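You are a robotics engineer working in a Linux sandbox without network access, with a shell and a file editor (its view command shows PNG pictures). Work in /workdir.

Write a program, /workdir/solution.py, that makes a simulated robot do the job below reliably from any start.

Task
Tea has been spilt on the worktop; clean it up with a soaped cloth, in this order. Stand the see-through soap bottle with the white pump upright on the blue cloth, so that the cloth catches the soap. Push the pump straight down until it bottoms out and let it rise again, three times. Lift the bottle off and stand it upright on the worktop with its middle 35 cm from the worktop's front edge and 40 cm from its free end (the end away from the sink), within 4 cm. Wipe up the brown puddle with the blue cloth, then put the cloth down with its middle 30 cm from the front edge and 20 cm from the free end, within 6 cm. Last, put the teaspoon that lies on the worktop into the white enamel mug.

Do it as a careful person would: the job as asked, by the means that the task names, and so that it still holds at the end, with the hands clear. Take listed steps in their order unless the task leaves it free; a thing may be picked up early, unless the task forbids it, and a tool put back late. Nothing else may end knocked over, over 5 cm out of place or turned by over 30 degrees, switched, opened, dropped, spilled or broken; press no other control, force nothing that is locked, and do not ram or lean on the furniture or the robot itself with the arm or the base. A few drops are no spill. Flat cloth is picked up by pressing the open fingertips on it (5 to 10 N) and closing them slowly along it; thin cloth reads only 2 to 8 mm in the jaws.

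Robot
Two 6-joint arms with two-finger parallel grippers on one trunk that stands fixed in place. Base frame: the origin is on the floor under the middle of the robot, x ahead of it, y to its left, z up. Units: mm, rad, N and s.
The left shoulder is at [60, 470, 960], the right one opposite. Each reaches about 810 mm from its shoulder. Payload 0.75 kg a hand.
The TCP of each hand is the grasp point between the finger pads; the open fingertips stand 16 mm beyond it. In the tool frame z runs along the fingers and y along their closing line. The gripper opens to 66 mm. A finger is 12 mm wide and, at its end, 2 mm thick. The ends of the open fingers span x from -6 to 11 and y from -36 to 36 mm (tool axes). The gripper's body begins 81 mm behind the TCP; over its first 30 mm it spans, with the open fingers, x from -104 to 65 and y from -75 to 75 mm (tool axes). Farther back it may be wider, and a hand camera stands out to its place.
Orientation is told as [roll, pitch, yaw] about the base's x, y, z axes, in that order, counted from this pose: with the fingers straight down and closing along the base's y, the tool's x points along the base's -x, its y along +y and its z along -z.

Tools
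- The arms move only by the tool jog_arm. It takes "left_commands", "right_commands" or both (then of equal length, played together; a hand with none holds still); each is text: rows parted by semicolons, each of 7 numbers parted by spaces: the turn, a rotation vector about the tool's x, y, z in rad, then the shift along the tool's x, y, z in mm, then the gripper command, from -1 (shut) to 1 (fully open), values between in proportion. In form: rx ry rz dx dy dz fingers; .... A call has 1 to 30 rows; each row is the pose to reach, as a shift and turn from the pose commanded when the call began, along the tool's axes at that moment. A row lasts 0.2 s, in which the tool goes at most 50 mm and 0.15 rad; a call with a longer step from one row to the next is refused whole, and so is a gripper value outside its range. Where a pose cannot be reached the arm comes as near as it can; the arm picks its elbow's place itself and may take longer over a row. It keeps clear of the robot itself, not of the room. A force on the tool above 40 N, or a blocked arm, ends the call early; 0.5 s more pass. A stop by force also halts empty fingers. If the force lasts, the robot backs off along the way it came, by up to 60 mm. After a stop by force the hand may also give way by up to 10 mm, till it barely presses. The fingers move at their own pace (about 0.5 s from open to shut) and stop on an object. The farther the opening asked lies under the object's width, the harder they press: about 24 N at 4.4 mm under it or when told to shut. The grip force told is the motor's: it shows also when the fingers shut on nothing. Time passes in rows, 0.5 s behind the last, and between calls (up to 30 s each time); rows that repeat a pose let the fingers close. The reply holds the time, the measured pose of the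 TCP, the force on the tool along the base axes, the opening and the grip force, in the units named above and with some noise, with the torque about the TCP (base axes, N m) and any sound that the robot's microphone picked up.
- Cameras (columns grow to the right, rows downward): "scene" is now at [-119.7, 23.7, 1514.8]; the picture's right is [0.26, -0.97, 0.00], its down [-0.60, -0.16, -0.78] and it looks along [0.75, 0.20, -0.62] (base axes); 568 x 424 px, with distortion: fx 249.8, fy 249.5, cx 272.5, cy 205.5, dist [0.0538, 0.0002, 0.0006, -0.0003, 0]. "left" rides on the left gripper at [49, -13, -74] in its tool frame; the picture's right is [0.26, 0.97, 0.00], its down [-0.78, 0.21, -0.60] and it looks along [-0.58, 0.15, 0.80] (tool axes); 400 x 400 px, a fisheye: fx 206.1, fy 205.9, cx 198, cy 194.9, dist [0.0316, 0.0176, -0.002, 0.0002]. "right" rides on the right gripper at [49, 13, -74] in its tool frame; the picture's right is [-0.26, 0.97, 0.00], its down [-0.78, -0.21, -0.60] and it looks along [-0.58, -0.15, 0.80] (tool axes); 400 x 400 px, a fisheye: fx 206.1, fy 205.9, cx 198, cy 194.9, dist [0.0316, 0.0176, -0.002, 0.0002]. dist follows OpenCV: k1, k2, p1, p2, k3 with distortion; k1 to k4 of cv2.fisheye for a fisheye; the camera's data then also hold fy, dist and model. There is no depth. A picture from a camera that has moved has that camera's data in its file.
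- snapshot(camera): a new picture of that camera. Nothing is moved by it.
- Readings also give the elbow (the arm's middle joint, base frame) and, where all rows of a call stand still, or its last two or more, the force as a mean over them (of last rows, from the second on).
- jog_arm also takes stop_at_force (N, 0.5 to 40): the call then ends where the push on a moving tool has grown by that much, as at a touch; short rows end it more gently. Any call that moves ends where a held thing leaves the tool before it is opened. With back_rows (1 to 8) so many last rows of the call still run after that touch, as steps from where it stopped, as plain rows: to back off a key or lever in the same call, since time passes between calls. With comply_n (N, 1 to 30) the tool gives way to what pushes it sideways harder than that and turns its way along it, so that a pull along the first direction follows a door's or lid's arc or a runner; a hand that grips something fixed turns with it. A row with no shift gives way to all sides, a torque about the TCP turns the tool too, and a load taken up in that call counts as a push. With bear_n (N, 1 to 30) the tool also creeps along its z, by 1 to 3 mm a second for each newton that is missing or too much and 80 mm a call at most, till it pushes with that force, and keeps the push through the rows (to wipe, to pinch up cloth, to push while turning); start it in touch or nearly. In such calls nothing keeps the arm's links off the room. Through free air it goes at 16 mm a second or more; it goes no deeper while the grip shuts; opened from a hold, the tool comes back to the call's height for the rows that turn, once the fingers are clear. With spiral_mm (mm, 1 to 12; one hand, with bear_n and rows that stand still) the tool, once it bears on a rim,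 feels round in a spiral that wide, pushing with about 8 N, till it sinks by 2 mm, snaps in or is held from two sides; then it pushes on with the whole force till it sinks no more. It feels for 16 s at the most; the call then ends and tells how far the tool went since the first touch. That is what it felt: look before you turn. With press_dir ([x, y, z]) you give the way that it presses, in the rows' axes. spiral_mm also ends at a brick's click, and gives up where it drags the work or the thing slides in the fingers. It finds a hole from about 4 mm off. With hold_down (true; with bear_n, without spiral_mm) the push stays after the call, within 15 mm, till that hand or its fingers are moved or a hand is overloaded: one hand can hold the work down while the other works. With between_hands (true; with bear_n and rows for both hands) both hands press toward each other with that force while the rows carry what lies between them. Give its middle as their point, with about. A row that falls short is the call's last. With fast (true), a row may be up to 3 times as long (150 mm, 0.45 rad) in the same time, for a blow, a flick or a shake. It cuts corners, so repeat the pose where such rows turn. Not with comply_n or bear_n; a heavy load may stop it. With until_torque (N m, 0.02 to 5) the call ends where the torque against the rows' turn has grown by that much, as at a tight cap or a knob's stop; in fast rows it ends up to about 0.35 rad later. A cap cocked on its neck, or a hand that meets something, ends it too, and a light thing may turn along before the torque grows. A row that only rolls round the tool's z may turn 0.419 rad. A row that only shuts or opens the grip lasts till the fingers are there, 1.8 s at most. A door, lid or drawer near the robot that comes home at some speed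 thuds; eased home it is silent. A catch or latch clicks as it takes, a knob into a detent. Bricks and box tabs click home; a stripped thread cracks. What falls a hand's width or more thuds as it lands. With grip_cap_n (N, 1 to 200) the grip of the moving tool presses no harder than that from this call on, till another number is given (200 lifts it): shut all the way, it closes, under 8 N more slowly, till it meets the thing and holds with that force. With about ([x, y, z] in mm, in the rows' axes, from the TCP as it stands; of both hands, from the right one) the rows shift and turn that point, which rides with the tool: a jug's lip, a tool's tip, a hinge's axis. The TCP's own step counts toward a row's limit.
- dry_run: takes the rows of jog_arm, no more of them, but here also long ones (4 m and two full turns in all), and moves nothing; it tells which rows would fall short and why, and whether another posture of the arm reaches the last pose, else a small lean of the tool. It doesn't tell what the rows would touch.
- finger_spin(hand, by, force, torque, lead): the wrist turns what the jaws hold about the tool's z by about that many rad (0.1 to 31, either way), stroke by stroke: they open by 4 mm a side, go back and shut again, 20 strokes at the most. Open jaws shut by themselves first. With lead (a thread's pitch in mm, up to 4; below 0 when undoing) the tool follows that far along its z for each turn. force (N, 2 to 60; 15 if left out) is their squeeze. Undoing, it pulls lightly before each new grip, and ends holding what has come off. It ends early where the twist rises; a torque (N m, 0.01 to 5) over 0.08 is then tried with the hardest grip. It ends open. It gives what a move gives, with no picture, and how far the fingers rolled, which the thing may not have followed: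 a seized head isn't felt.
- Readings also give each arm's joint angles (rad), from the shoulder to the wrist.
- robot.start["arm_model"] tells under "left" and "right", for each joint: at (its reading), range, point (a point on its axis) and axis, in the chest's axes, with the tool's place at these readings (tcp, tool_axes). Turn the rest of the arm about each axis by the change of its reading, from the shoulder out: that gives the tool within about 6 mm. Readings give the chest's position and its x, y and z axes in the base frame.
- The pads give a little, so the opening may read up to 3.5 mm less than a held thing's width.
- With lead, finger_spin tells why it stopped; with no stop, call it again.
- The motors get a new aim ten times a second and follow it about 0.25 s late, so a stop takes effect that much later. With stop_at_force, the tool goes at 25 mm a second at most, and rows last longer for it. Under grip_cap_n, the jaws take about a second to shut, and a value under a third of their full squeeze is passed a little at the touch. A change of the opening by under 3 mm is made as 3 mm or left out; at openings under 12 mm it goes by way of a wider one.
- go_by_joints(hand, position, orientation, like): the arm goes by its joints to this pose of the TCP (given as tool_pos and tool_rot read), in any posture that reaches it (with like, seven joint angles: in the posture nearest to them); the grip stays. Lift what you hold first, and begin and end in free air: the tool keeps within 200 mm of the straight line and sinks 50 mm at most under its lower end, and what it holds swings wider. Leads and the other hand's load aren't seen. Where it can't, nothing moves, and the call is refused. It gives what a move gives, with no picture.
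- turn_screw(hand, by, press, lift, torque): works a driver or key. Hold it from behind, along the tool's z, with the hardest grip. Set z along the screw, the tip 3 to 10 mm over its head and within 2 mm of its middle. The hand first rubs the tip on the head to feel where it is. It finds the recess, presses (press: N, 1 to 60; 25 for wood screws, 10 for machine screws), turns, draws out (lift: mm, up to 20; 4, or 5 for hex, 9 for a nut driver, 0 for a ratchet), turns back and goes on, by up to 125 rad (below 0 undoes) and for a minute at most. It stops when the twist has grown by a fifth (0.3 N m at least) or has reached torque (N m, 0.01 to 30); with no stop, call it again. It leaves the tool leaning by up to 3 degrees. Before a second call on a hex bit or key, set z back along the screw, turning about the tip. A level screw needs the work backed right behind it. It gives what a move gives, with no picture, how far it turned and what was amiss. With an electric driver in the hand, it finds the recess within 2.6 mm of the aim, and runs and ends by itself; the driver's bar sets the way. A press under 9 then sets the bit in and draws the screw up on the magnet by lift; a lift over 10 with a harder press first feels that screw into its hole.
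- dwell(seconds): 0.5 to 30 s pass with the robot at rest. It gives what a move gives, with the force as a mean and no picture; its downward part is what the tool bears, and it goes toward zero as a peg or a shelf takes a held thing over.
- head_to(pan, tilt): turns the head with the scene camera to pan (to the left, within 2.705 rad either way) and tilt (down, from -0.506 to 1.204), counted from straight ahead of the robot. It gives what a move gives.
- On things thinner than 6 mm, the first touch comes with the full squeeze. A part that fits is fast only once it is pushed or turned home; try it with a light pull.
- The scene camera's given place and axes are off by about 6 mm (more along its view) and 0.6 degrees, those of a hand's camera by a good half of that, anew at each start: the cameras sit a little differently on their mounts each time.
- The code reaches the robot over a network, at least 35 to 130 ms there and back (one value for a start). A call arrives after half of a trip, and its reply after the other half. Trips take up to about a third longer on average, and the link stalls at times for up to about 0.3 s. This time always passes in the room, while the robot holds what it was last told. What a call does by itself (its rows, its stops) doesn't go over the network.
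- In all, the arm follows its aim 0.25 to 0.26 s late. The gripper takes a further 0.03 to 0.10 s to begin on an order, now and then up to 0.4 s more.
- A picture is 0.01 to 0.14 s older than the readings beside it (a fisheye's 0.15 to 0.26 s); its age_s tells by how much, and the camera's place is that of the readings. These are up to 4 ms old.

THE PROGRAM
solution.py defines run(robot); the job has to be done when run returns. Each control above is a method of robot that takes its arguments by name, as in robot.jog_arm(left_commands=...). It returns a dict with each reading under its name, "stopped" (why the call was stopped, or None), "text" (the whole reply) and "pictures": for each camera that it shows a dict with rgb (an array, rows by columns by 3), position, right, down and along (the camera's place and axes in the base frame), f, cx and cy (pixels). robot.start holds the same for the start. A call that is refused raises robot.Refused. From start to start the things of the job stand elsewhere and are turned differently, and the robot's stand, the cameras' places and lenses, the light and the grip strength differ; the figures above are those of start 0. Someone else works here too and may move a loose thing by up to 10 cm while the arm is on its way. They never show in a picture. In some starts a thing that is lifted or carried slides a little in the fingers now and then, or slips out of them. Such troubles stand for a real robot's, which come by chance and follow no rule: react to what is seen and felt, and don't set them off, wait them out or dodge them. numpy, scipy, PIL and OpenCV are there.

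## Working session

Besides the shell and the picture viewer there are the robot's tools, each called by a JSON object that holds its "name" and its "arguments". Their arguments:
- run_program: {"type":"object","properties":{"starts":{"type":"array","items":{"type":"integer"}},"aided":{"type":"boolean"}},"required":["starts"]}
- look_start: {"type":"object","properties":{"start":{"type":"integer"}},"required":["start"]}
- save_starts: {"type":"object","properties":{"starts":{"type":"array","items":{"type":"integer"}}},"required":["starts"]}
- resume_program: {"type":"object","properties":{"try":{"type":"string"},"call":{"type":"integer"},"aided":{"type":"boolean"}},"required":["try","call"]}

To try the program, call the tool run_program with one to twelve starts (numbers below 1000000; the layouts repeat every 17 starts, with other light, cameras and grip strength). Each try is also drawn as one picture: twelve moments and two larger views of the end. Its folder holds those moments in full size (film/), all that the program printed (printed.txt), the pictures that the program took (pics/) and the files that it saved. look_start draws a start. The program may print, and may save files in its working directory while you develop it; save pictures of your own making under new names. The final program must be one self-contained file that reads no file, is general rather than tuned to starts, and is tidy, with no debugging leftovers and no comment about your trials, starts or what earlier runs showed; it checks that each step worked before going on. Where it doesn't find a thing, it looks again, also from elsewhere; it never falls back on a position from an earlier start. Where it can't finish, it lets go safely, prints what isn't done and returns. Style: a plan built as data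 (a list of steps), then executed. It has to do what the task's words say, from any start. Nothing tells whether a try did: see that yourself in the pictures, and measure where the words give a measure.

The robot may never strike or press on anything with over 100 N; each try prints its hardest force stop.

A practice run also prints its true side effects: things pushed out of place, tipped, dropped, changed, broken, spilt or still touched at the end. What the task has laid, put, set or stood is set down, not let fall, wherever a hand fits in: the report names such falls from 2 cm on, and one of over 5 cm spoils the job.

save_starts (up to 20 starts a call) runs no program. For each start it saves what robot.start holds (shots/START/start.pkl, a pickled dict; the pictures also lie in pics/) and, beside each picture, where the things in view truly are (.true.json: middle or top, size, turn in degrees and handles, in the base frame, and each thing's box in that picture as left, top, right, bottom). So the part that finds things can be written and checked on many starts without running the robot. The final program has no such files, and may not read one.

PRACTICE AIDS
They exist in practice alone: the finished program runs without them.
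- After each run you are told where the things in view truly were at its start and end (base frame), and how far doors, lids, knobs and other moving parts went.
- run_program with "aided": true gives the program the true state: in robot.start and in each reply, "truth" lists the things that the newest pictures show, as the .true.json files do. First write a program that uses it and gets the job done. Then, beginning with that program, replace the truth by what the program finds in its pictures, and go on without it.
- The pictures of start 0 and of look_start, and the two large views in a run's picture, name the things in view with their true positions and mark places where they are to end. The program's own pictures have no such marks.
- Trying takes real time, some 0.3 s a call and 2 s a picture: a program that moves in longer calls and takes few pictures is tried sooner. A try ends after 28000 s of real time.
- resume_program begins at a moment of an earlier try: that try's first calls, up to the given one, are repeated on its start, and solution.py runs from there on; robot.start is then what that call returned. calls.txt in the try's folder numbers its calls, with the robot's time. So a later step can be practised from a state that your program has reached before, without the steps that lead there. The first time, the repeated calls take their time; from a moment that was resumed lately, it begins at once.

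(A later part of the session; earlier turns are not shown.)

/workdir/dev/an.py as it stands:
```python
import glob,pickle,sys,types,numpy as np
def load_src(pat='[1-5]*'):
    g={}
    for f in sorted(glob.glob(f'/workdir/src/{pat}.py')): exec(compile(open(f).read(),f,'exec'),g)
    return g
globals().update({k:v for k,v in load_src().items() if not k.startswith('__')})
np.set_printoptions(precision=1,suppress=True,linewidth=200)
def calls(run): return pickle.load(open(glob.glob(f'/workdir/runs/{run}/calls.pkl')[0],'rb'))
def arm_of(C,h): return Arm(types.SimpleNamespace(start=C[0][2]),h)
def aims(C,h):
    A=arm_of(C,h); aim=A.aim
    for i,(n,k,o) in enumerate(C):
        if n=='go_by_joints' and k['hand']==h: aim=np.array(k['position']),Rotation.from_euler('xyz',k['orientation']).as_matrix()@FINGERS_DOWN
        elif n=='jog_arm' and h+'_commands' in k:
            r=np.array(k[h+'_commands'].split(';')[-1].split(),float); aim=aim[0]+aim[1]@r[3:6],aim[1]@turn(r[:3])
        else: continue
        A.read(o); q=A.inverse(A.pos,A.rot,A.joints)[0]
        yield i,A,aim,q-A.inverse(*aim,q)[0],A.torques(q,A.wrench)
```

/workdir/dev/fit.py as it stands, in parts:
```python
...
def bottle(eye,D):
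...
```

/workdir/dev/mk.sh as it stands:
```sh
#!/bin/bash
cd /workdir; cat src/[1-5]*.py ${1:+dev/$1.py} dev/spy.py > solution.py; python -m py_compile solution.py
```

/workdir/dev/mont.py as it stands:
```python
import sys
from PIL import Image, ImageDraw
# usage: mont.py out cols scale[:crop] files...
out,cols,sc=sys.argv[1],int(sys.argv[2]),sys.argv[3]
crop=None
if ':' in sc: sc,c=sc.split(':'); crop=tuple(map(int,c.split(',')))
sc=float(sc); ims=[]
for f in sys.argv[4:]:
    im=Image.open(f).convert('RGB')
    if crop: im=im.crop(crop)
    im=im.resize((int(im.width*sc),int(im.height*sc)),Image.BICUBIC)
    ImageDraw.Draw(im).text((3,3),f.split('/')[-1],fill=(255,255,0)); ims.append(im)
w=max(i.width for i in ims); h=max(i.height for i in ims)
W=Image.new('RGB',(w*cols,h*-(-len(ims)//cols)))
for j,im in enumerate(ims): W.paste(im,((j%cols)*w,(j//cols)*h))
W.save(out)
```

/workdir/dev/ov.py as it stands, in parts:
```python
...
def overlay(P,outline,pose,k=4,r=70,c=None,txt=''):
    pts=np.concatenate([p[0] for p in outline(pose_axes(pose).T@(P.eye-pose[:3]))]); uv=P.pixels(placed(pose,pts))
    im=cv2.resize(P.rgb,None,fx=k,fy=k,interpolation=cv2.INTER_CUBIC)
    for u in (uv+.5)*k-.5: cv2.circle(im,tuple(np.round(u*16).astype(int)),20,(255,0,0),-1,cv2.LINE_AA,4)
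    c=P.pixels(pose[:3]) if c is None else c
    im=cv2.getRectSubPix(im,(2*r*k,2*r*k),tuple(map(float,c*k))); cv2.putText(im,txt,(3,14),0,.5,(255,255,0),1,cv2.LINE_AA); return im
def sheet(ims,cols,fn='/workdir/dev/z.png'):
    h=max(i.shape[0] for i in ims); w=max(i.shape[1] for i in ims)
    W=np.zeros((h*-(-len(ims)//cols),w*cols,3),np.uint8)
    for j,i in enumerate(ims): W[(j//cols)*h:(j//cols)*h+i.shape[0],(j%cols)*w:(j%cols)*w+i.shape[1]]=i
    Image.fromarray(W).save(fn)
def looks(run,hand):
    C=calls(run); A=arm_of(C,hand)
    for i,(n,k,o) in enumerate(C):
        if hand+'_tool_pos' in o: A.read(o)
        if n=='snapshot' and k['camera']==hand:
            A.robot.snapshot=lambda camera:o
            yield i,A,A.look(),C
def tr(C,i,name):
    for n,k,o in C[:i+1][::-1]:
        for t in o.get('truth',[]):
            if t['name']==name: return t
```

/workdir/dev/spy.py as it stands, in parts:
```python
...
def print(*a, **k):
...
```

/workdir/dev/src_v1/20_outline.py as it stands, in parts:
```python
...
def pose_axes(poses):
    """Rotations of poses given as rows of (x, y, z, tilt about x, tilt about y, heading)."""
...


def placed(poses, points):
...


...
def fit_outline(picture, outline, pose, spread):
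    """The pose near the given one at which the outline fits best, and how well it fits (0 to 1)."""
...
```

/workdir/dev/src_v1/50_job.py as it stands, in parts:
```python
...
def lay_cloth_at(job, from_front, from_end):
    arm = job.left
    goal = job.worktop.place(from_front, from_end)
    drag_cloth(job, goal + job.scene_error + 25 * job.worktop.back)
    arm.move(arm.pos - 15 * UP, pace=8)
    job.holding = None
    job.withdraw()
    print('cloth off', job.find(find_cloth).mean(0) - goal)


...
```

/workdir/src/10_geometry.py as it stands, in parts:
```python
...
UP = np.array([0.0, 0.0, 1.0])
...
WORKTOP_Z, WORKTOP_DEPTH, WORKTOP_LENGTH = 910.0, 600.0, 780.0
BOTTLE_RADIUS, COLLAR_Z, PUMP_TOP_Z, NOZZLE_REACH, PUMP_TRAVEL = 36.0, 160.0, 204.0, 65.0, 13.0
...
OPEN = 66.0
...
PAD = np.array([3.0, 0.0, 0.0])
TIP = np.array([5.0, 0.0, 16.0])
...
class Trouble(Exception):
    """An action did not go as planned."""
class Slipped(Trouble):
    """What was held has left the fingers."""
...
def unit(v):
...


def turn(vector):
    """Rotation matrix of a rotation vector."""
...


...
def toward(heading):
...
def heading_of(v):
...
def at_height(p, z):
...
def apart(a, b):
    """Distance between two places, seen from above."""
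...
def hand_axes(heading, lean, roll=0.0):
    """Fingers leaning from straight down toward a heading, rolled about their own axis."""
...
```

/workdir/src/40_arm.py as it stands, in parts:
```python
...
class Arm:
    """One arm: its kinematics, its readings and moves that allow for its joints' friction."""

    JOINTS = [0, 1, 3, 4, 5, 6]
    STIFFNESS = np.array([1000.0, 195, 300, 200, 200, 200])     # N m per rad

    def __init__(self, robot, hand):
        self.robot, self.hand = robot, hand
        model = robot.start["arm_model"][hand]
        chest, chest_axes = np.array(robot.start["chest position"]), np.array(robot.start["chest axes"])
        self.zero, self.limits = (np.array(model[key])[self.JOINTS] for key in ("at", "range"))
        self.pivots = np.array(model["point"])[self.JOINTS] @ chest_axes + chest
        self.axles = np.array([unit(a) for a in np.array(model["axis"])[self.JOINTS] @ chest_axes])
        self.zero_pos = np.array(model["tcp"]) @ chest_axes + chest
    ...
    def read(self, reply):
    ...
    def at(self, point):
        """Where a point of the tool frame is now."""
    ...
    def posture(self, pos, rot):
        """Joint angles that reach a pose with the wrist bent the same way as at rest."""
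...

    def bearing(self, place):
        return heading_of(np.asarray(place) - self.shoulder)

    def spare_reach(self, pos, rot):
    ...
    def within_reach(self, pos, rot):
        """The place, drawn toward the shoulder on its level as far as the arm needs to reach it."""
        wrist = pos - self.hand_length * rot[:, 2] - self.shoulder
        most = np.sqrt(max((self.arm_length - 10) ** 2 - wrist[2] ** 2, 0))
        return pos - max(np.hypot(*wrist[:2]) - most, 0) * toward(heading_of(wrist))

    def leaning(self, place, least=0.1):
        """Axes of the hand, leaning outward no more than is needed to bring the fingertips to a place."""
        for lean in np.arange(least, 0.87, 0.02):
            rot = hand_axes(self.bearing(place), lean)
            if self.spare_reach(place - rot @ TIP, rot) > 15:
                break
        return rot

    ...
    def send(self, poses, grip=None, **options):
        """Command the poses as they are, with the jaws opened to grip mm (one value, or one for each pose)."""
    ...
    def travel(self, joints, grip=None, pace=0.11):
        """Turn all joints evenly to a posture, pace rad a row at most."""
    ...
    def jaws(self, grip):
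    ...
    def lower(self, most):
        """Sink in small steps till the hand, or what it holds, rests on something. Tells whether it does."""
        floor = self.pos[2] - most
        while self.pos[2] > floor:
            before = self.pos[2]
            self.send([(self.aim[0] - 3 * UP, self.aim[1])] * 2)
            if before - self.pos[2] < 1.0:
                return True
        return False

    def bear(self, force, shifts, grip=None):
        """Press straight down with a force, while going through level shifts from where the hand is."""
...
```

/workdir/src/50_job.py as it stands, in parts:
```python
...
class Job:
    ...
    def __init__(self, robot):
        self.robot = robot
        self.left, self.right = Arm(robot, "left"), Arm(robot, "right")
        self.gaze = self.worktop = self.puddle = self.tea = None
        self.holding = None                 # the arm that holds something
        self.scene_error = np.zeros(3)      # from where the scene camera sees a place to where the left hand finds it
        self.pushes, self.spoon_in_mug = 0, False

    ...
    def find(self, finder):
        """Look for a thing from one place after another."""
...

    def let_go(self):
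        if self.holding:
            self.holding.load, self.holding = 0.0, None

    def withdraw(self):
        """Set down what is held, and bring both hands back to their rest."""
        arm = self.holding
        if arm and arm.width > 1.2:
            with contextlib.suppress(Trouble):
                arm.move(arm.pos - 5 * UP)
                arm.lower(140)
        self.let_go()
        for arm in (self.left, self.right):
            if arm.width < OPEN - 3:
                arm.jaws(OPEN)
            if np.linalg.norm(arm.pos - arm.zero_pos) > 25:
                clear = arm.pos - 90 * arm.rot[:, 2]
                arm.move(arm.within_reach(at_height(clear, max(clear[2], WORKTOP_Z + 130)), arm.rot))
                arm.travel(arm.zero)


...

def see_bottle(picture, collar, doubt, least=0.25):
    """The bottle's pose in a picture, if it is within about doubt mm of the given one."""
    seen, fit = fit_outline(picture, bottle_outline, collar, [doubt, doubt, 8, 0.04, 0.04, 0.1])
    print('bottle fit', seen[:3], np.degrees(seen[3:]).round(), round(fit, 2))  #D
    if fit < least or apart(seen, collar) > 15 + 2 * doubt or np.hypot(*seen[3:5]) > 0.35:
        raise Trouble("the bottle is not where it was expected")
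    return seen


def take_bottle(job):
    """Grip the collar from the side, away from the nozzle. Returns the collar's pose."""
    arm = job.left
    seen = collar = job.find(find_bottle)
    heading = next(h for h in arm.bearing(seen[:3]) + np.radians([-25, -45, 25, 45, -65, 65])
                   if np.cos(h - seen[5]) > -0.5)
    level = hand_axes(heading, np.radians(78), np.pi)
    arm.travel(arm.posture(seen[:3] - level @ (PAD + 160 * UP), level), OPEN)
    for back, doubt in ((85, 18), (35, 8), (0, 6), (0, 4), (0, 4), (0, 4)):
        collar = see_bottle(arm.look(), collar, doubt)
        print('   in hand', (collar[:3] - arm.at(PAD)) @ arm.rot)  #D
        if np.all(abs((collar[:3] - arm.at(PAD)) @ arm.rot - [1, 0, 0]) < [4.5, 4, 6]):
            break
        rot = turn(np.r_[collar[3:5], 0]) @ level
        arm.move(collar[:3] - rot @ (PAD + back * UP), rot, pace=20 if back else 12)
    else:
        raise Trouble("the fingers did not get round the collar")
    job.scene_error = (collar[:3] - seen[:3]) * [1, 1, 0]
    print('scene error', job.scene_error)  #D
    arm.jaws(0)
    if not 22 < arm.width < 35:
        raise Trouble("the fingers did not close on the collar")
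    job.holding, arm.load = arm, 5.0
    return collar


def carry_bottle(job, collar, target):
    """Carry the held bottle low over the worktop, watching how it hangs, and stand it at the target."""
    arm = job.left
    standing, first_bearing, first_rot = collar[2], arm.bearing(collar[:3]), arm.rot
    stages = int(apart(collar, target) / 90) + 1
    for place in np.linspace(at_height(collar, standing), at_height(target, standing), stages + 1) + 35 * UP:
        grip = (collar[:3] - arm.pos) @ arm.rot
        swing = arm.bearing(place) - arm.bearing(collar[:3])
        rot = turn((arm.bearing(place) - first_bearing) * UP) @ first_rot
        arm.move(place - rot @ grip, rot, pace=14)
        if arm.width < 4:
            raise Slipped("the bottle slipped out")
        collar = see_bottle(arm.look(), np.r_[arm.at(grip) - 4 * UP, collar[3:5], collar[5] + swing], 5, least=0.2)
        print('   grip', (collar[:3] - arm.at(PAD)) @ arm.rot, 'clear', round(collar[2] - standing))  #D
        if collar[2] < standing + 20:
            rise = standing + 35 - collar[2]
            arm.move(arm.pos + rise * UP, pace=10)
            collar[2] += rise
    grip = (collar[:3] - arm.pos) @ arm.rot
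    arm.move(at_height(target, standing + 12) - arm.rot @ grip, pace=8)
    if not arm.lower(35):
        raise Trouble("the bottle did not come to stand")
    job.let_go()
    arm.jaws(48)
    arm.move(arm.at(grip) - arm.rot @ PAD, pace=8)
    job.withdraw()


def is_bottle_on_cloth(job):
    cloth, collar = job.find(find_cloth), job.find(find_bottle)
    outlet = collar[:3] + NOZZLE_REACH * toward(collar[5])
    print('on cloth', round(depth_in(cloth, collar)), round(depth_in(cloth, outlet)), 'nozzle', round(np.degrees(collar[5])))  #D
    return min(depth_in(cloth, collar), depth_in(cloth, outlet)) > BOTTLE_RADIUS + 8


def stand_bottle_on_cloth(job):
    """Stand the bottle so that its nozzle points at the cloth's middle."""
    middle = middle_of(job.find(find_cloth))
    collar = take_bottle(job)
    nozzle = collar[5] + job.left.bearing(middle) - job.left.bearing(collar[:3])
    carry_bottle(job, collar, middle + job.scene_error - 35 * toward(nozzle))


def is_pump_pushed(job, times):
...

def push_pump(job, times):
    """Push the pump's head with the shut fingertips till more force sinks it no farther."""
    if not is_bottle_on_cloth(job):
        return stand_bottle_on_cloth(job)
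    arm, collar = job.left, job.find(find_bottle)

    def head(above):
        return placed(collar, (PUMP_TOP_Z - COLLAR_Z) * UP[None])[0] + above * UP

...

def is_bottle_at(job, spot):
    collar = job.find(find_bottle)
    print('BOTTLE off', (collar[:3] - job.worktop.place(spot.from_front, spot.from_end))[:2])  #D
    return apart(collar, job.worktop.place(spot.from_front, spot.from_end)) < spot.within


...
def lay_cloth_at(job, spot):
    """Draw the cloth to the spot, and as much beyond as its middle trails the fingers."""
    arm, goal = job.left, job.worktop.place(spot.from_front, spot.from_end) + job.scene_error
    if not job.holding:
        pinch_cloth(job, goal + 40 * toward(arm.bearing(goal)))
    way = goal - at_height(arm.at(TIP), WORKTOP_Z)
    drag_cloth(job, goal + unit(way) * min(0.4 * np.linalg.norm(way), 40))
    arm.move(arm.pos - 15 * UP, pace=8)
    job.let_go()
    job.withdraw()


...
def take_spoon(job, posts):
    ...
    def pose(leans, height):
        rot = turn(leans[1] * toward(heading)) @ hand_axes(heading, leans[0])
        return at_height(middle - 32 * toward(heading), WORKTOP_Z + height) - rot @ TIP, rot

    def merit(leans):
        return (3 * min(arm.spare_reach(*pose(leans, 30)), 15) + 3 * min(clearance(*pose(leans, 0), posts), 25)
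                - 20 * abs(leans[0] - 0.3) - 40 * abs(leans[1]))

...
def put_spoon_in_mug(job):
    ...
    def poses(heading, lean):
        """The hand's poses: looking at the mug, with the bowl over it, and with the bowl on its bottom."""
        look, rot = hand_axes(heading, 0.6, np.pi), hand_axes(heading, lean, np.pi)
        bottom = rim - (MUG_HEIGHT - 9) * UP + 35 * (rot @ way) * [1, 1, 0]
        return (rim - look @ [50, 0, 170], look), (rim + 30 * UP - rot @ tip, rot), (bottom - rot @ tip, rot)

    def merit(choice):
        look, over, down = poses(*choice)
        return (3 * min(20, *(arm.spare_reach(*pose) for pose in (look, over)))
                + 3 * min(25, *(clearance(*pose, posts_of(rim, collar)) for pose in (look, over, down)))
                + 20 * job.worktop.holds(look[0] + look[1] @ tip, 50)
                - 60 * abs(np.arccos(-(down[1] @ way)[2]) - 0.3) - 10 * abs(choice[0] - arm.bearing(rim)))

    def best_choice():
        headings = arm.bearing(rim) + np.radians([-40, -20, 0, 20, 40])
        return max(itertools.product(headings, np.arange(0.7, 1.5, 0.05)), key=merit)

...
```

```bash
cd /workdir/dev && cat > pump.py <<'E'
from an import *
for r in sys.argv[1:]:
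    C=calls(r); out=[]
    for i,(n,k,o) in enumerate(C):
        if k.get('bear_n',0)>10:
            t=[t['now'] for t in o.get('truth',[]) if t['name']=='soap pump']
            out.append(f"{'|' if k['bear_n']<16 else ''}{k['bear_n']}:z{o['left_tool_pos'][2]%100:.1f} F{np.linalg.norm(o['left_wrist_force']):.0f} p{t[0] if t else '?'}")
    print(r,*out)
E
python pump.py 012_start{0,1,2,4}; python - <<'E'
from an import *
for r in ['012_start0','012_start1','012_start2','012_start4']:
    C=calls(r); v=[]
    for h in ('left','right'):
        A=arm_of(C,h)
        for i,(n,k,o) in enumerate(C):
            if h+'_commands' in k and 'bear_n' not in k:
                A.read(o); v.append((round(np.linalg.norm(A.wrench[:3])),h[0],i,round(A.spare_reach(A.pos,A.rot)),round(A.joints[4],1)))
    print(r,[(a,b,c,d,float(e)) for a,b,c,d,e in sorted(v)[::-1][:6]])
C=calls('012_start0'); A=arm_of(C,'right')
print('feasible roll-pi poses, rows: lean; cols: heading offset -60..60')
for rim in (np.array([630,-70,989.]),np.array([520,-190,989.])):
  for lean in (.5,.6,.7,.8,.9,1.0,1.2,1.4):
    row=[]
    for off in (-60,-40,-20,0,20,40,60):
        R=hand_axes(A.bearing(rim)+np.radians(off),lean,np.pi); p=rim-R@[50,0,170] if lean<1.1 else rim+30*UP-R@[-95,0,40]
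        try: q=A.posture(p,R); row.append(f'{q[3]:5.1f},{q[4]:3.1f},{q[5]:4.1f}')
        except Trouble: row.append('      -       ')
    print(lean,*row)
E
```

```text
012_start0 |15:z21.7 F25 p12.2 19:z20.6 F34 p13.0 23:z20.2 F39 p13.0 |15:z20.5 F29 p13.0 19:z20.6 F36 p13.0 |15:z21.0 F27 p12.8 19:z20.5 F33 p13.0
012_start1 |15:z23.8 F28 p12.8 19:z23.3 F36 p13.0 |15:z23.1 F31 p13.0 19:z22.9 F39 p13.0 |15:z23.5 F28 p13.0 19:z23.3 F37 p13.0
012_start2 |15:z21.2 F26 p12.2 19:z19.9 F33 p13.0 23:z19.7 F35 p13.0 |15:z21.3 F26 p11.8 19:z19.8 F31 p13.0 23:z19.6 F40 p13.0 |15:z20.2 F29 p13.0 19:z19.8 F33 p13.0
012_start4 |15:z21.2 F27 p13.0 19:z21.1 F35 p13.0 |15:z21.0 F28 p13.0 19:z20.7 F36 p13.0 |15:z21.0 F27 p13.0 19:z20.6 F35 p13.0
012_start0 [(30, 'l', 66, 10, 2.0), (30, 'l', 41, 17, 1.8), (29, 'l', 43, 34, 1.7), (27, 'l', 57, 33, 1.7), (26, 'l', 61, 46, 1.6), (26, 'l', 46, 47, 1.6)]
012_start1 [(33, 'l', 65, 9, 2.0), (31, 'r', 127, 11, 1.7), (30, 'l', 45, 32, 1.7), (30, 'l', 41, 18, 1.8), (29, 'l', 60, 42, 1.6), (29, 'l', 56, 33, 1.7)]
012_start2 [(29, 'l', 42, 31, 1.7), (27, 'l', 64, 29, 1.8), (27, 'l', 53, 45, 1.7), (27, 'l', 45, 43, 1.7), (26, 'l', 66, 9, 2.1), (26, 'l', 40, 17, 1.9)]
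012_start4 [(37, 'l', 88, 6, 1.1), (33, 'l', 92, 9, 1.1), (33, 'l', 90, 9, 1.1), (32, 'l', 94, 45, 1.2), (32, 'l', 91, 9, 1.1), (27, 'l', 110, 29, 1.5)]
feasible roll-pi poses, rows: lean; cols: heading offset -60..60
0.5       -              -         -0.2,1.5,-2.7       -          0.2,1.5, 2.7       -              -       
0.6       -              -         -0.3,1.2,-2.6       -          0.3,1.2, 2.6       -              -       
0.7       -         -0.6,1.4,-2.1  -0.4,1.0,-2.5       -          0.4,1.0, 2.5   0.6,1.4, 2.1       -       
0.8       -         -0.7,1.3,-2.0  -0.6,0.9,-2.3       -          0.6,0.9, 2.3   0.7,1.3, 2.0       -       
0.9       -         -0.9,1.2,-1.8  -0.8,0.7,-2.1       -          0.8,0.7, 2.1   0.9,1.2, 1.8       -       
1.0       -         -1.0,1.1,-1.6  -1.1,0.6,-1.8       -          1.1,0.6, 1.8   1.0,1.1, 1.6       -       
1.2       -              -         -0.8,0.6,-2.3       -          0.8,0.6, 2.3       -              -       
1.4       -         -1.3,1.0,-1.7  -1.5,0.5,-1.6   2.2,0.0, 1.0   1.5,0.5, 1.6   1.3,1.0, 1.7       -       
0.5  -0.5,1.8,-1.8  -0.4,1.5,-2.1  -0.3,1.2,-2.5       -          0.3,1.2, 2.5   0.4,1.5, 2.1   0.5,1.8, 1.8
0.6  -0.6,1.7,-1.7  -0.6,1.4,-2.0  -0.4,1.1,-2.4       -          0.4,1.1, 2.4   0.6,1.4, 2.0   0.6,1.7, 1.7
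0.7  -0.7,1.6,-1.6  -0.7,1.3,-1.8  -0.5,1.0,-2.3       -          0.5,1.0, 2.3   0.7,1.3, 1.8   0.7,1.6, 1.6
0.8  -0.8,1.6,-1.5  -0.8,1.2,-1.7  -0.7,0.9,-2.1       -          0.7,0.9, 2.1   0.8,1.2, 1.7   0.8,1.6, 1.5
0.9  -0.9,1.6,-1.4  -0.9,1.2,-1.5  -0.9,0.8,-1.9       -          0.9,0.8, 1.9   0.9,1.2, 1.5   0.9,1.6, 1.4
1.0  -1.0,1.6,-1.3  -1.1,1.2,-1.4  -1.2,0.7,-1.6       -          1.2,0.7, 1.6   1.1,1.2, 1.3   1.0,1.6, 1.3
1.2  -1.2,1.4,-1.6  -1.2,1.0,-1.6  -1.2,0.5,-1.8       -          1.2,0.5, 1.8   1.2,1.0, 1.6   1.2,1.4, 1.6
1.4  -1.4,1.4,-1.4  -1.6,1.0,-1.3  -1.8,0.6,-1.2       -          1.8,0.6, 1.2   1.6,1.0, 1.3   1.4,1.4, 1.4
```

```bash
cd /workdir/dev && cat > t21.py <<'E'
from ov import *
import io,contextlib,time
ims=[]
for run in sys.argv[1:]:
  with contextlib.redirect_stdout(io.StringIO()): L=[(i,A.pos.copy(),A.rot.copy(),A.width,P,C) for i,A,P,C in looks(run,'left')]
  for i,pos,rot,w,P,C in L:
    if w>35 or rot[2,2]<-0.5: continue
    b,t=tr(C,i,'soap pump bottle'),tr(C,i,'soap pump'); h=np.array(t['handles'][0]); ax=unit(h-b['centre']); col=b['centre']+79*ax
    slid=(pos+rot@PAD-col)[2]
    if slid<8: continue
    nz=np.radians(b['yaw']+90+5); c0=np.r_[pos+rot@PAD,-.03,.04,nz]; out=[]; t0=time.time(); fits=[]
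    for drop,sw in ((0,0),(14,0),(25,0),(25,.2),(25,-.2)):
        g=np.r_[c0[:3]-drop*UP+np.cross(sw*rot[:,2],-drop*UP),c0[3:5]+sw*rot[:2,2],c0[5]]
        fits.append(fit_outline(P,bottle_outline,g,[4,4,6,.06,.06,.15]))
    c,f=max(fits,key=lambda x:x[1])
    print(run,i,'w',w,'true slid',round(slid),'tilt',np.degrees([-ax[1],ax[0]]),'| fits',[round(x[1],2) for x in fits],(c[:3]-pos-rot@PAD)@rot,np.degrees(c[3:]),round(time.time()-t0,1))
    ims.append(overlay(P,bottle_outline,c,k=2,r=95,c=np.array([225,215.]),txt=f'{run} {i}'))
sheet(ims[:12],4)
E
python t21.py 012_start4 011_start0 008_start0 007_start0 007_start1
```

```text
012_start4 18 w 24.4 true slid 29 tilt [-0.  13.5] | fits [0.27, 0.27, 0.27, 0.27, 0.39] [-24.9   9.6  -0. ] [ -1.8  16.5 189.1] 3.7
012_start4 21 w 24.4 true slid 28 tilt [-1.9 13.9] | fits [0.28, 0.28, 0.27, 0.28, 0.39] [-24.6   9.6  -0. ] [ -4.5  16.8 194.6] 3.8
012_start4 23 w 24.4 true slid 29 tilt [-3.7 13.4] | fits [0.24, 0.24, 0.24, 0.24, 0.32] [-24.8   9.2   0.4] [ -6.6  15.4 202.3] 3.8
012_start4 25 w 24.4 true slid 28 tilt [-6.1 12.6] | fits [0.21, 0.22, 0.22, 0.22, 0.31] [-25.2   9.2   1.5] [ -8.7  14.2 210.7] 3.6
012_start4 81 w 28.1 true slid 8 tilt [-0.   0.9] | fits [0.45, 0.45, 0.26, 0.18, 0.45] [-2.2  0.1 -0.2] [ -1.5   1.2 218.1] 3.6
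012_start4 83 w 28.1 true slid 8 tilt [-0.5  0. ] | fits [0.46, 0.46, 0.26, 0.19, 0.46] [-2.2  0.  -0.2] [ -2.1   0.8 209.3] 3.7
012_start4 85 w 28.1 true slid 8 tilt [-0.5  0.5] | fits [0.44, 0.44, 0.25, 0.18, 0.45] [-2.4  0.2 -0.4] [ -1.9   1.5 206.3] 3.8
012_start4 87 w 28.1 true slid 8 tilt [-0.  0.] | fits [0.47, 0.47, 0.28, 0.28, 0.28] [-2.   0.  -0.6] [ -2.    1.6 198.4] 3.9
012_start4 89 w 28.1 true slid 9 tilt [-0.   0.9] | fits [0.44, 0.44, 0.27, 0.26, 0.28] [-2.1  0.2 -0.7] [ -1.7   2.5 195.6] 3.7
007_start0 49 w 7.8 true slid 16 tilt [ 1.9 -0.5] | fits [0.27, 0.26, 0.26, 0.27, 0.26] [-17.4   1.2  11.2] [  0.5   1.3 177.7] 3.7
007_start0 80 w 29.3 true slid 14 tilt [ 0.5 -0.5] | fits [0.36, 0.36, 0.36, 0.32, 0.36] [-14.4  -0.    6.4] [  1.4  -1.  188.2] 3.6
007_start0 85 w 29.3 true slid 13 tilt [ 0.5 -0.5] | fits [0.37, 0.37, 0.37, 0.32, 0.37] [-14.2   0.1   6.3] [  1.1  -0.7 186. ] 3.5
007_start1 13 w 25.9 true slid 12 tilt [0.5 0.9] | fits [0.37, 0.37, 0.37, 0.29, 0.3] [-17.3   0.1  -8.5] [  2.8  -2.3 186.4] 3.6
007_start1 80 w 29.4 true slid 11 tilt [-0.  0.] | fits [0.37, 0.37, 0.37, 0.31, 0.33] [-13.3  -0.1   6.7] [  1.1  -1.4 196.6] 3.7
007_start1 85 w 29.4 true slid 12 tilt [0.5 0. ] | fits [0.39, 0.39, 0.39, 0.39, 0.35] [-14.    0.4   6.8] [  1.4  -1.7 196.9] 3.4
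```

View /workdir/dev/z.png

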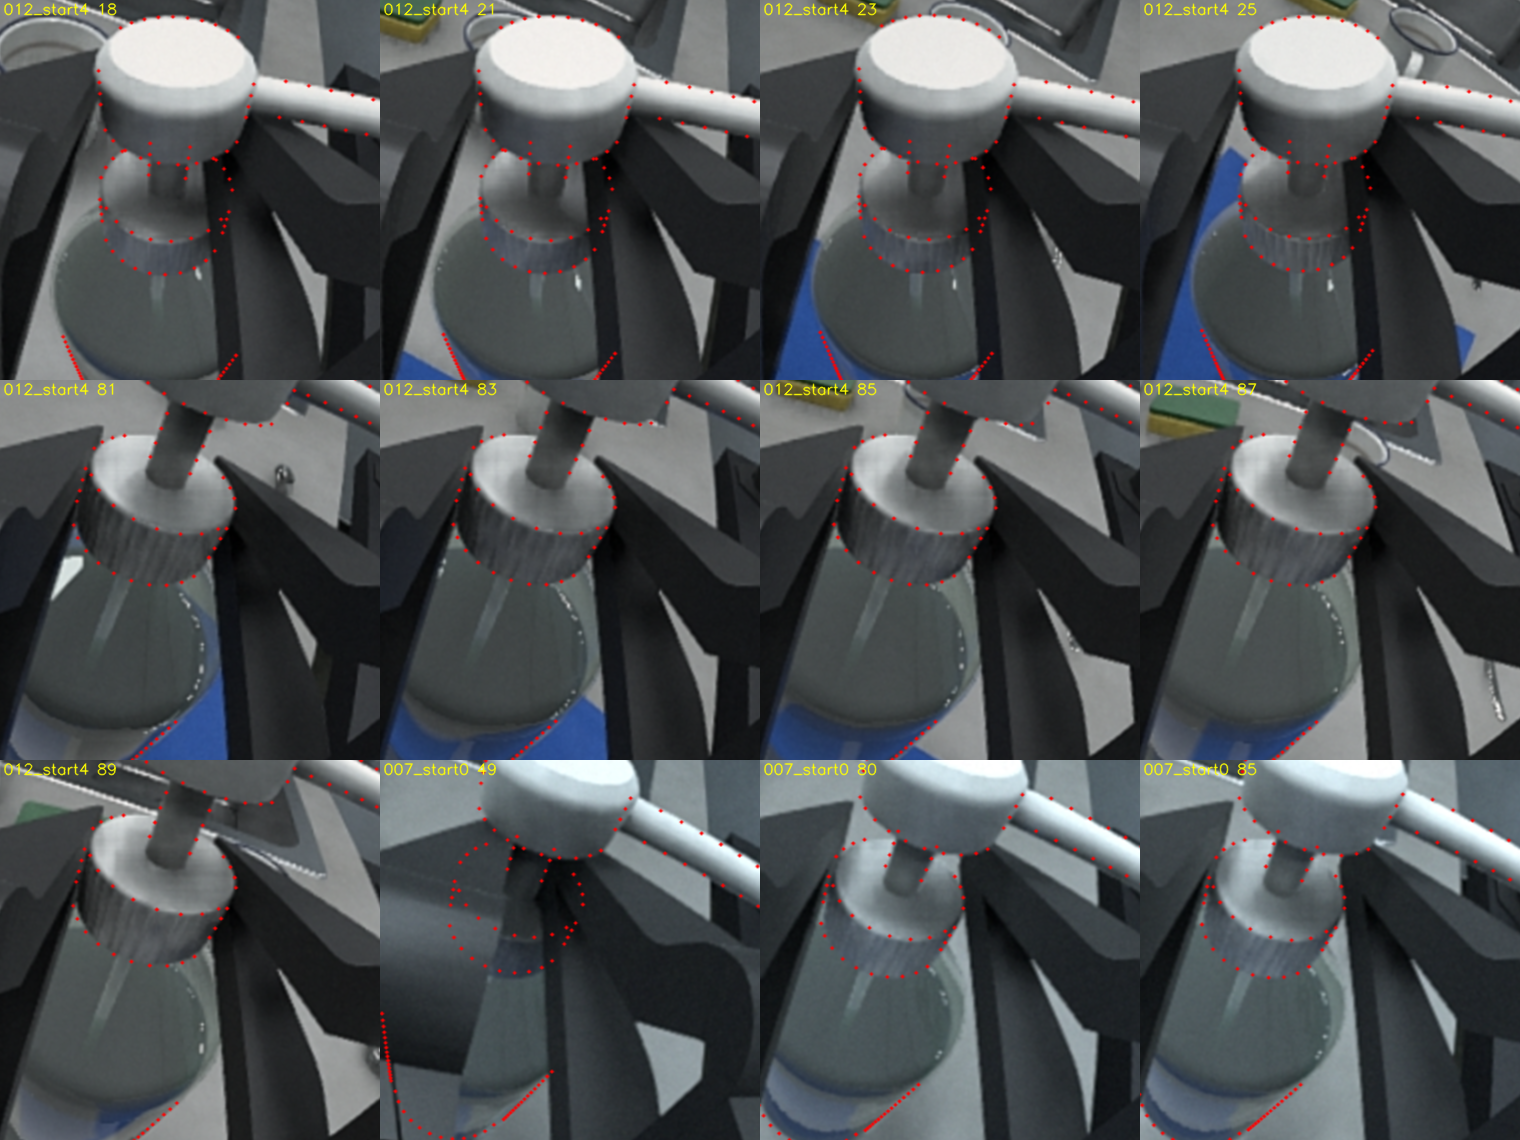

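```bash
cd /workdir && python - <<'E'
def sub(fn, a, b):
    s=open(fn).read(); assert s.count(a)==1, (fn,a,s.count(a)); open(fn,'w').write(s.replace(a,b))
def between(fn,a,b,new):
    s=open(fn).read(); i=s.index(a); j=s.index(b,i); open(fn,'w').write(s[:i]+new+s[j:])
a='src/40_arm.py'; j='src/50_job.py'
sub(a,'''    JOINTS = [0, 1, 3, 4, 5, 6]
''','''    JOINTS = [0, 1, 3, 4, 5, 6]
    SPARE = 25.0                                                # near full stretch, friction reads as a great force
''')
sub(a,'(self.arm_length - 10) ** 2','(self.arm_length - self.SPARE) ** 2')
sub(a,'rot) > 15:','rot) > self.SPARE:')
sub(a,'np.arange(least, 0.87, 0.02)','np.arange(least, 0.95, 0.02)')
between(a,'        floor = self.pos[2] - most','    def bear','''        floor, slack = self.pos[2] - most, 2       # friction may swallow the first steps
        while self.pos[2] > floor:
            before = self.pos[2]
            self.send([(self.aim[0] - 3 * UP, self.aim[1])] * 2)
            slack = 0 if before - self.pos[2] > 1 else slack - 1
            if slack < 0:
                return True
        return False

''')
between(j,'def see_bottle','def is_bottle_on_cloth','''def see_bottle(picture, doubt, *guesses):
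    """The bottle's pose in a picture, if it is within about doubt mm of one of the guessed poses."""
    spread = [doubt, doubt, 7, 0.05, 0.05, 0.12]
    collar, fit = max((fit_outline(picture, bottle_outline, guess, spread) for guess in guesses), key=lambda f: f[1])
    print('bottle fit', collar[:3], np.degrees(collar[3:]).round(), round(fit, 2))  #D
    if fit < 0.22 or apart(collar, guesses[0]) > 15 + 2 * doubt:
        raise Trouble("the bottle is not where it was expected")
    return collar


class HeldBottle:
    """The bottle in the fingers, where it may slide down and swing to a side."""

    def __init__(self, arm, collar):
        self.arm, self.standing = arm, collar
        self.note(collar)

    def note(self, collar):
        self.grip, self.axes = (collar[:3] - self.arm.pos) @ self.arm.rot, self.arm.rot.T @ pose_axes(collar)

    def pose(self):
        axes = self.arm.rot @ self.axes
        return np.r_[self.arm.at(self.grip), np.cross(UP, axes[:, 2])[:2], heading_of(axes[:, 0])]

    def height(self):
        return self.pose()[2] - self.standing[2]

    def righting(self):
        """The turn that brings the bottle upright again, if it hangs plainly askew."""
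        spin = np.r_[self.standing[3:5] - self.pose()[3:5], 0]
        return spin * (np.linalg.norm(spin) > 0.08)

    def look(self):
        slides = [(0, 0), (18, 0), (32, 0), (25, 0.2), (25, -0.2)]
        guesses = [self.pose() + np.r_[-drop * UP, swing * self.arm.rot[:2, 2], 0] for drop, swing in slides]
        self.note(see_bottle(self.arm.look(), 4, *guesses))
        print('   grip', self.grip - PAD, 'clear', round(self.height()), 'w', self.arm.width)  #D

    def move(self, place, height, swing=0.0):
        rot = turn(swing * UP) @ turn(self.righting()) @ self.arm.rot
        self.arm.move(at_height(place, self.standing[2] + height) - rot @ self.grip, rot, pace=12)
        if self.arm.width < 4:
            raise Slipped("the bottle slipped out")
        self.look()

    def set_down(self):
        """Stand the bottle where it is, and bring the open fingers to its collar, where they cannot hook the nozzle."""
        arm = self.arm
        if arm.width >= 4:
            with contextlib.suppress(Trouble):
                arm.move(arm.pos - 3 * UP)
                arm.lower(self.height() + 15)
        arm.load = 0.0
        arm.jaws(48)
        self.look()
        collar = self.pose()
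        for _ in range(3):
            if np.linalg.norm(collar[:3] - arm.at(PAD)) < 8:
                break
            arm.move(collar[:3] - arm.rot @ PAD, pace=8)
            collar = see_bottle(arm.look(), 6, collar)


def take_bottle(job):
    """Grip the collar from the side, out of the nozzle's way."""
    arm = job.left
    seen = collar = job.find(find_bottle)

    def axes(aside):
        return hand_axes(arm.bearing(seen[:3]) + aside, np.radians(78), np.pi)

    def merit(aside):
        nozzle_ahead = np.cos(arm.bearing(seen[:3]) + aside - seen[5])
        return min(arm.spare_reach(seen[:3], axes(aside)), 35) + 60 * min(nozzle_ahead, -0.2) - 10 * abs(aside)

    level = axes(max(np.radians([-25, -35, -45, -60, 25, 35, 45, 60]), key=merit))
    arm.travel(arm.posture(seen[:3] - level @ (PAD + 160 * UP), level), OPEN)
    for back, doubt in ((85, 18), (35, 8), (0, 6), (0, 4), (0, 4), (0, 4)):
        collar = see_bottle(arm.look(), doubt, collar)
        print('   in hand', (collar[:3] - arm.at(PAD)) @ arm.rot)  #D
        if np.all(abs((collar[:3] - arm.at(PAD)) @ arm.rot - [1, 0, 0]) < [4.5, 4, 6]):
            break
        rot = turn(np.r_[collar[3:5], 0]) @ level
        arm.move(collar[:3] - rot @ (PAD + back * UP), rot, pace=20 if back else 12)
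    else:
        raise Trouble("the fingers did not get round the collar")
    job.scene_error = (collar[:3] - seen[:3]) * [1, 1, 0]
    print('scene error', job.scene_error)  #D
    arm.jaws(0)
    if not 22 < arm.width < 35:
        raise Trouble("the fingers did not close on the collar")
    arm.load = 5.0
    return HeldBottle(arm, collar)


def swing_to(arm, target):
    """The turn of the level hand that leaves its wrist comfortably bent at the target."""
    heading = heading_of(arm.rot[:, 2])
    return arm.bearing(target) + np.copysign(np.radians(25), heading - arm.bearing(arm.pos)) - heading


def carry_bottle(job, bottle, target):
    """Carry the bottle low over the worktop in short stages, watching how it hangs, and stand it at the target."""
    start = at_height(bottle.standing, WORKTOP_Z)
    stages = int(apart(start, target) / 90) + 1
    swing = swing_to(bottle.arm, target) / stages
    try:
        for stage, place in enumerate(np.linspace(start, target, stages + 1)):
            bottle.move(place, 35, swing if stage else 0.0)
            if bottle.height() < 22 or bottle.righting().any():
                bottle.move(place, 35)
        bottle.move(target, 16)
    finally:
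        bottle.set_down()
    job.withdraw()


''')
sub(j,'''    collar = take_bottle(job)
    nozzle = collar[5] + job.left.bearing(middle) - job.left.bearing(collar[:3])
    carry_bottle(job, collar, middle''','''    bottle = take_bottle(job)
    nozzle = bottle.standing[5] + swing_to(job.left, middle)
    carry_bottle(job, bottle, middle''')
sub(j,'''    collar = take_bottle(job)
    carry_bottle(job, collar, job.worktop''','''    bottle = take_bottle(job)
    carry_bottle(job, bottle, job.worktop''')
between(j,'def push_pump','def is_bottle_at','''def press_to_stop(arm):
    """Press down till more force sinks the fingertips no farther. Returns the height that they came to."""
    lowest = np.inf
    with contextlib.suppress(Trouble):      # a stop by force is the bottom, too
        for force, rows in ((15, 12), (18, 6), (21, 6)):
            arm.bear(force, np.zeros((rows, 3)))
            before, lowest = lowest, arm.at(TIP)[2]
            if before - lowest < 1.2:
                break
    return min(lowest, arm.at(TIP)[2])


def push_pump(job, times):
    """Push the pump's head down with the shut fingertips and let it rise, looking at it before each push."""
    if not is_bottle_on_cloth(job):
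        return stand_bottle_on_cloth(job)
    arm, collar = job.left, job.find(find_bottle)

    def head(above):
        return placed(collar, (PUMP_TOP_Z - COLLAR_Z) * UP[None])[0] + above * UP

    rot = arm.leaning(head(45))
    arm.travel(arm.posture(head(55) - rot @ TIP, rot), OPEN)
    collar = see_bottle(arm.look(), 14, collar)
    arm.move(head(30) - rot @ TIP, rot)
    while not is_pump_pushed(job, times):
        collar = see_bottle(arm.look(), 5, collar)
        arm.jaws(0)
        arm.move(head(10) - rot @ TIP, rot, pace=8)
        sunk = head(0)[2] - press_to_stop(arm)
        print('PUSH sunk', round(sunk, 1), 'off', (arm.at(TIP) - head(0))[:2], 'lean', round(np.degrees(np.arccos(-rot[2, 2]))))  #D
        if not 0 < sunk < 2 * PUMP_TRAVEL:
            raise Trouble("the fingertips missed the pump")
        job.pushes += 1
        arm.move(at_height(arm.pos, (head(30) - rot @ TIP)[2]), rot, pace=8)
        arm.jaws(OPEN)
    job.withdraw()


''')
sub(j,'''    def let_go(self):
        if self.holding:
            self.holding.load, self.holding = 0.0, None

''','')
s=open(j).read().replace('self.let_go()','self.holding = None').replace('job.let_go()','job.holding = None'); open(j,'w').write(s)
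sub(j,'# the arm that holds something','# the arm that holds the cloth or the spoon')
sub(j,'min(0.4 * np.linalg.norm(way), 40)','min(0.4 * np.linalg.norm(way), 55)')
sub(j,'''        rot = turn(leans[1] * toward(heading)) @ hand_axes(heading, leans[0])
''','''        outward = arm.bearing(middle - 32 * toward(heading))
        twist = np.clip((heading - outward + np.pi) % (2 * np.pi) - np.pi, -2.95, 2.95)
        rot = turn(leans[1] * toward(heading)) @ hand_axes(outward + twist, leans[0])
''')
sub(j,'3 * min(arm.spare_reach(*pose(leans, 30)), 15)','2 * min(arm.spare_reach(*pose(leans, 15)), Arm.SPARE)')
sub(j,'''    arm.jaws(0)
    arm.look()  #D
''','''    arm.send([(arm.aim[0] + 4 * UP, arm.aim[1])] * 9, np.linspace(32, -10, 9).clip(0))
    arm.look()  #D
''')
sub(j,'hand_axes(heading, 0.6, np.pi), hand','hand_axes(heading, 0.7, np.pi), hand')
sub(j,'rim - look @ [50, 0, 170]','rim - look @ [40, 0, 180]')
sub(j,'3 * min(20, *(arm.spare_reach','3 * min(Arm.SPARE, *(arm.spare_reach')
sub(j,'np.radians([-40, -20, 0, 20, 40])','np.radians([-40, -30, -20, 20, 30, 40])')
E
dev/mk.sh; cd runs/012_start1/pics; python /workdir/dev/mont.py /workdir/dev/z.png 4 1.0 $(ls *_right.png | tail -n +2); ls *_scene.png | tail -4
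```

```text
152_scene.png
171_scene.png
184_scene.png
185_scene.png
```

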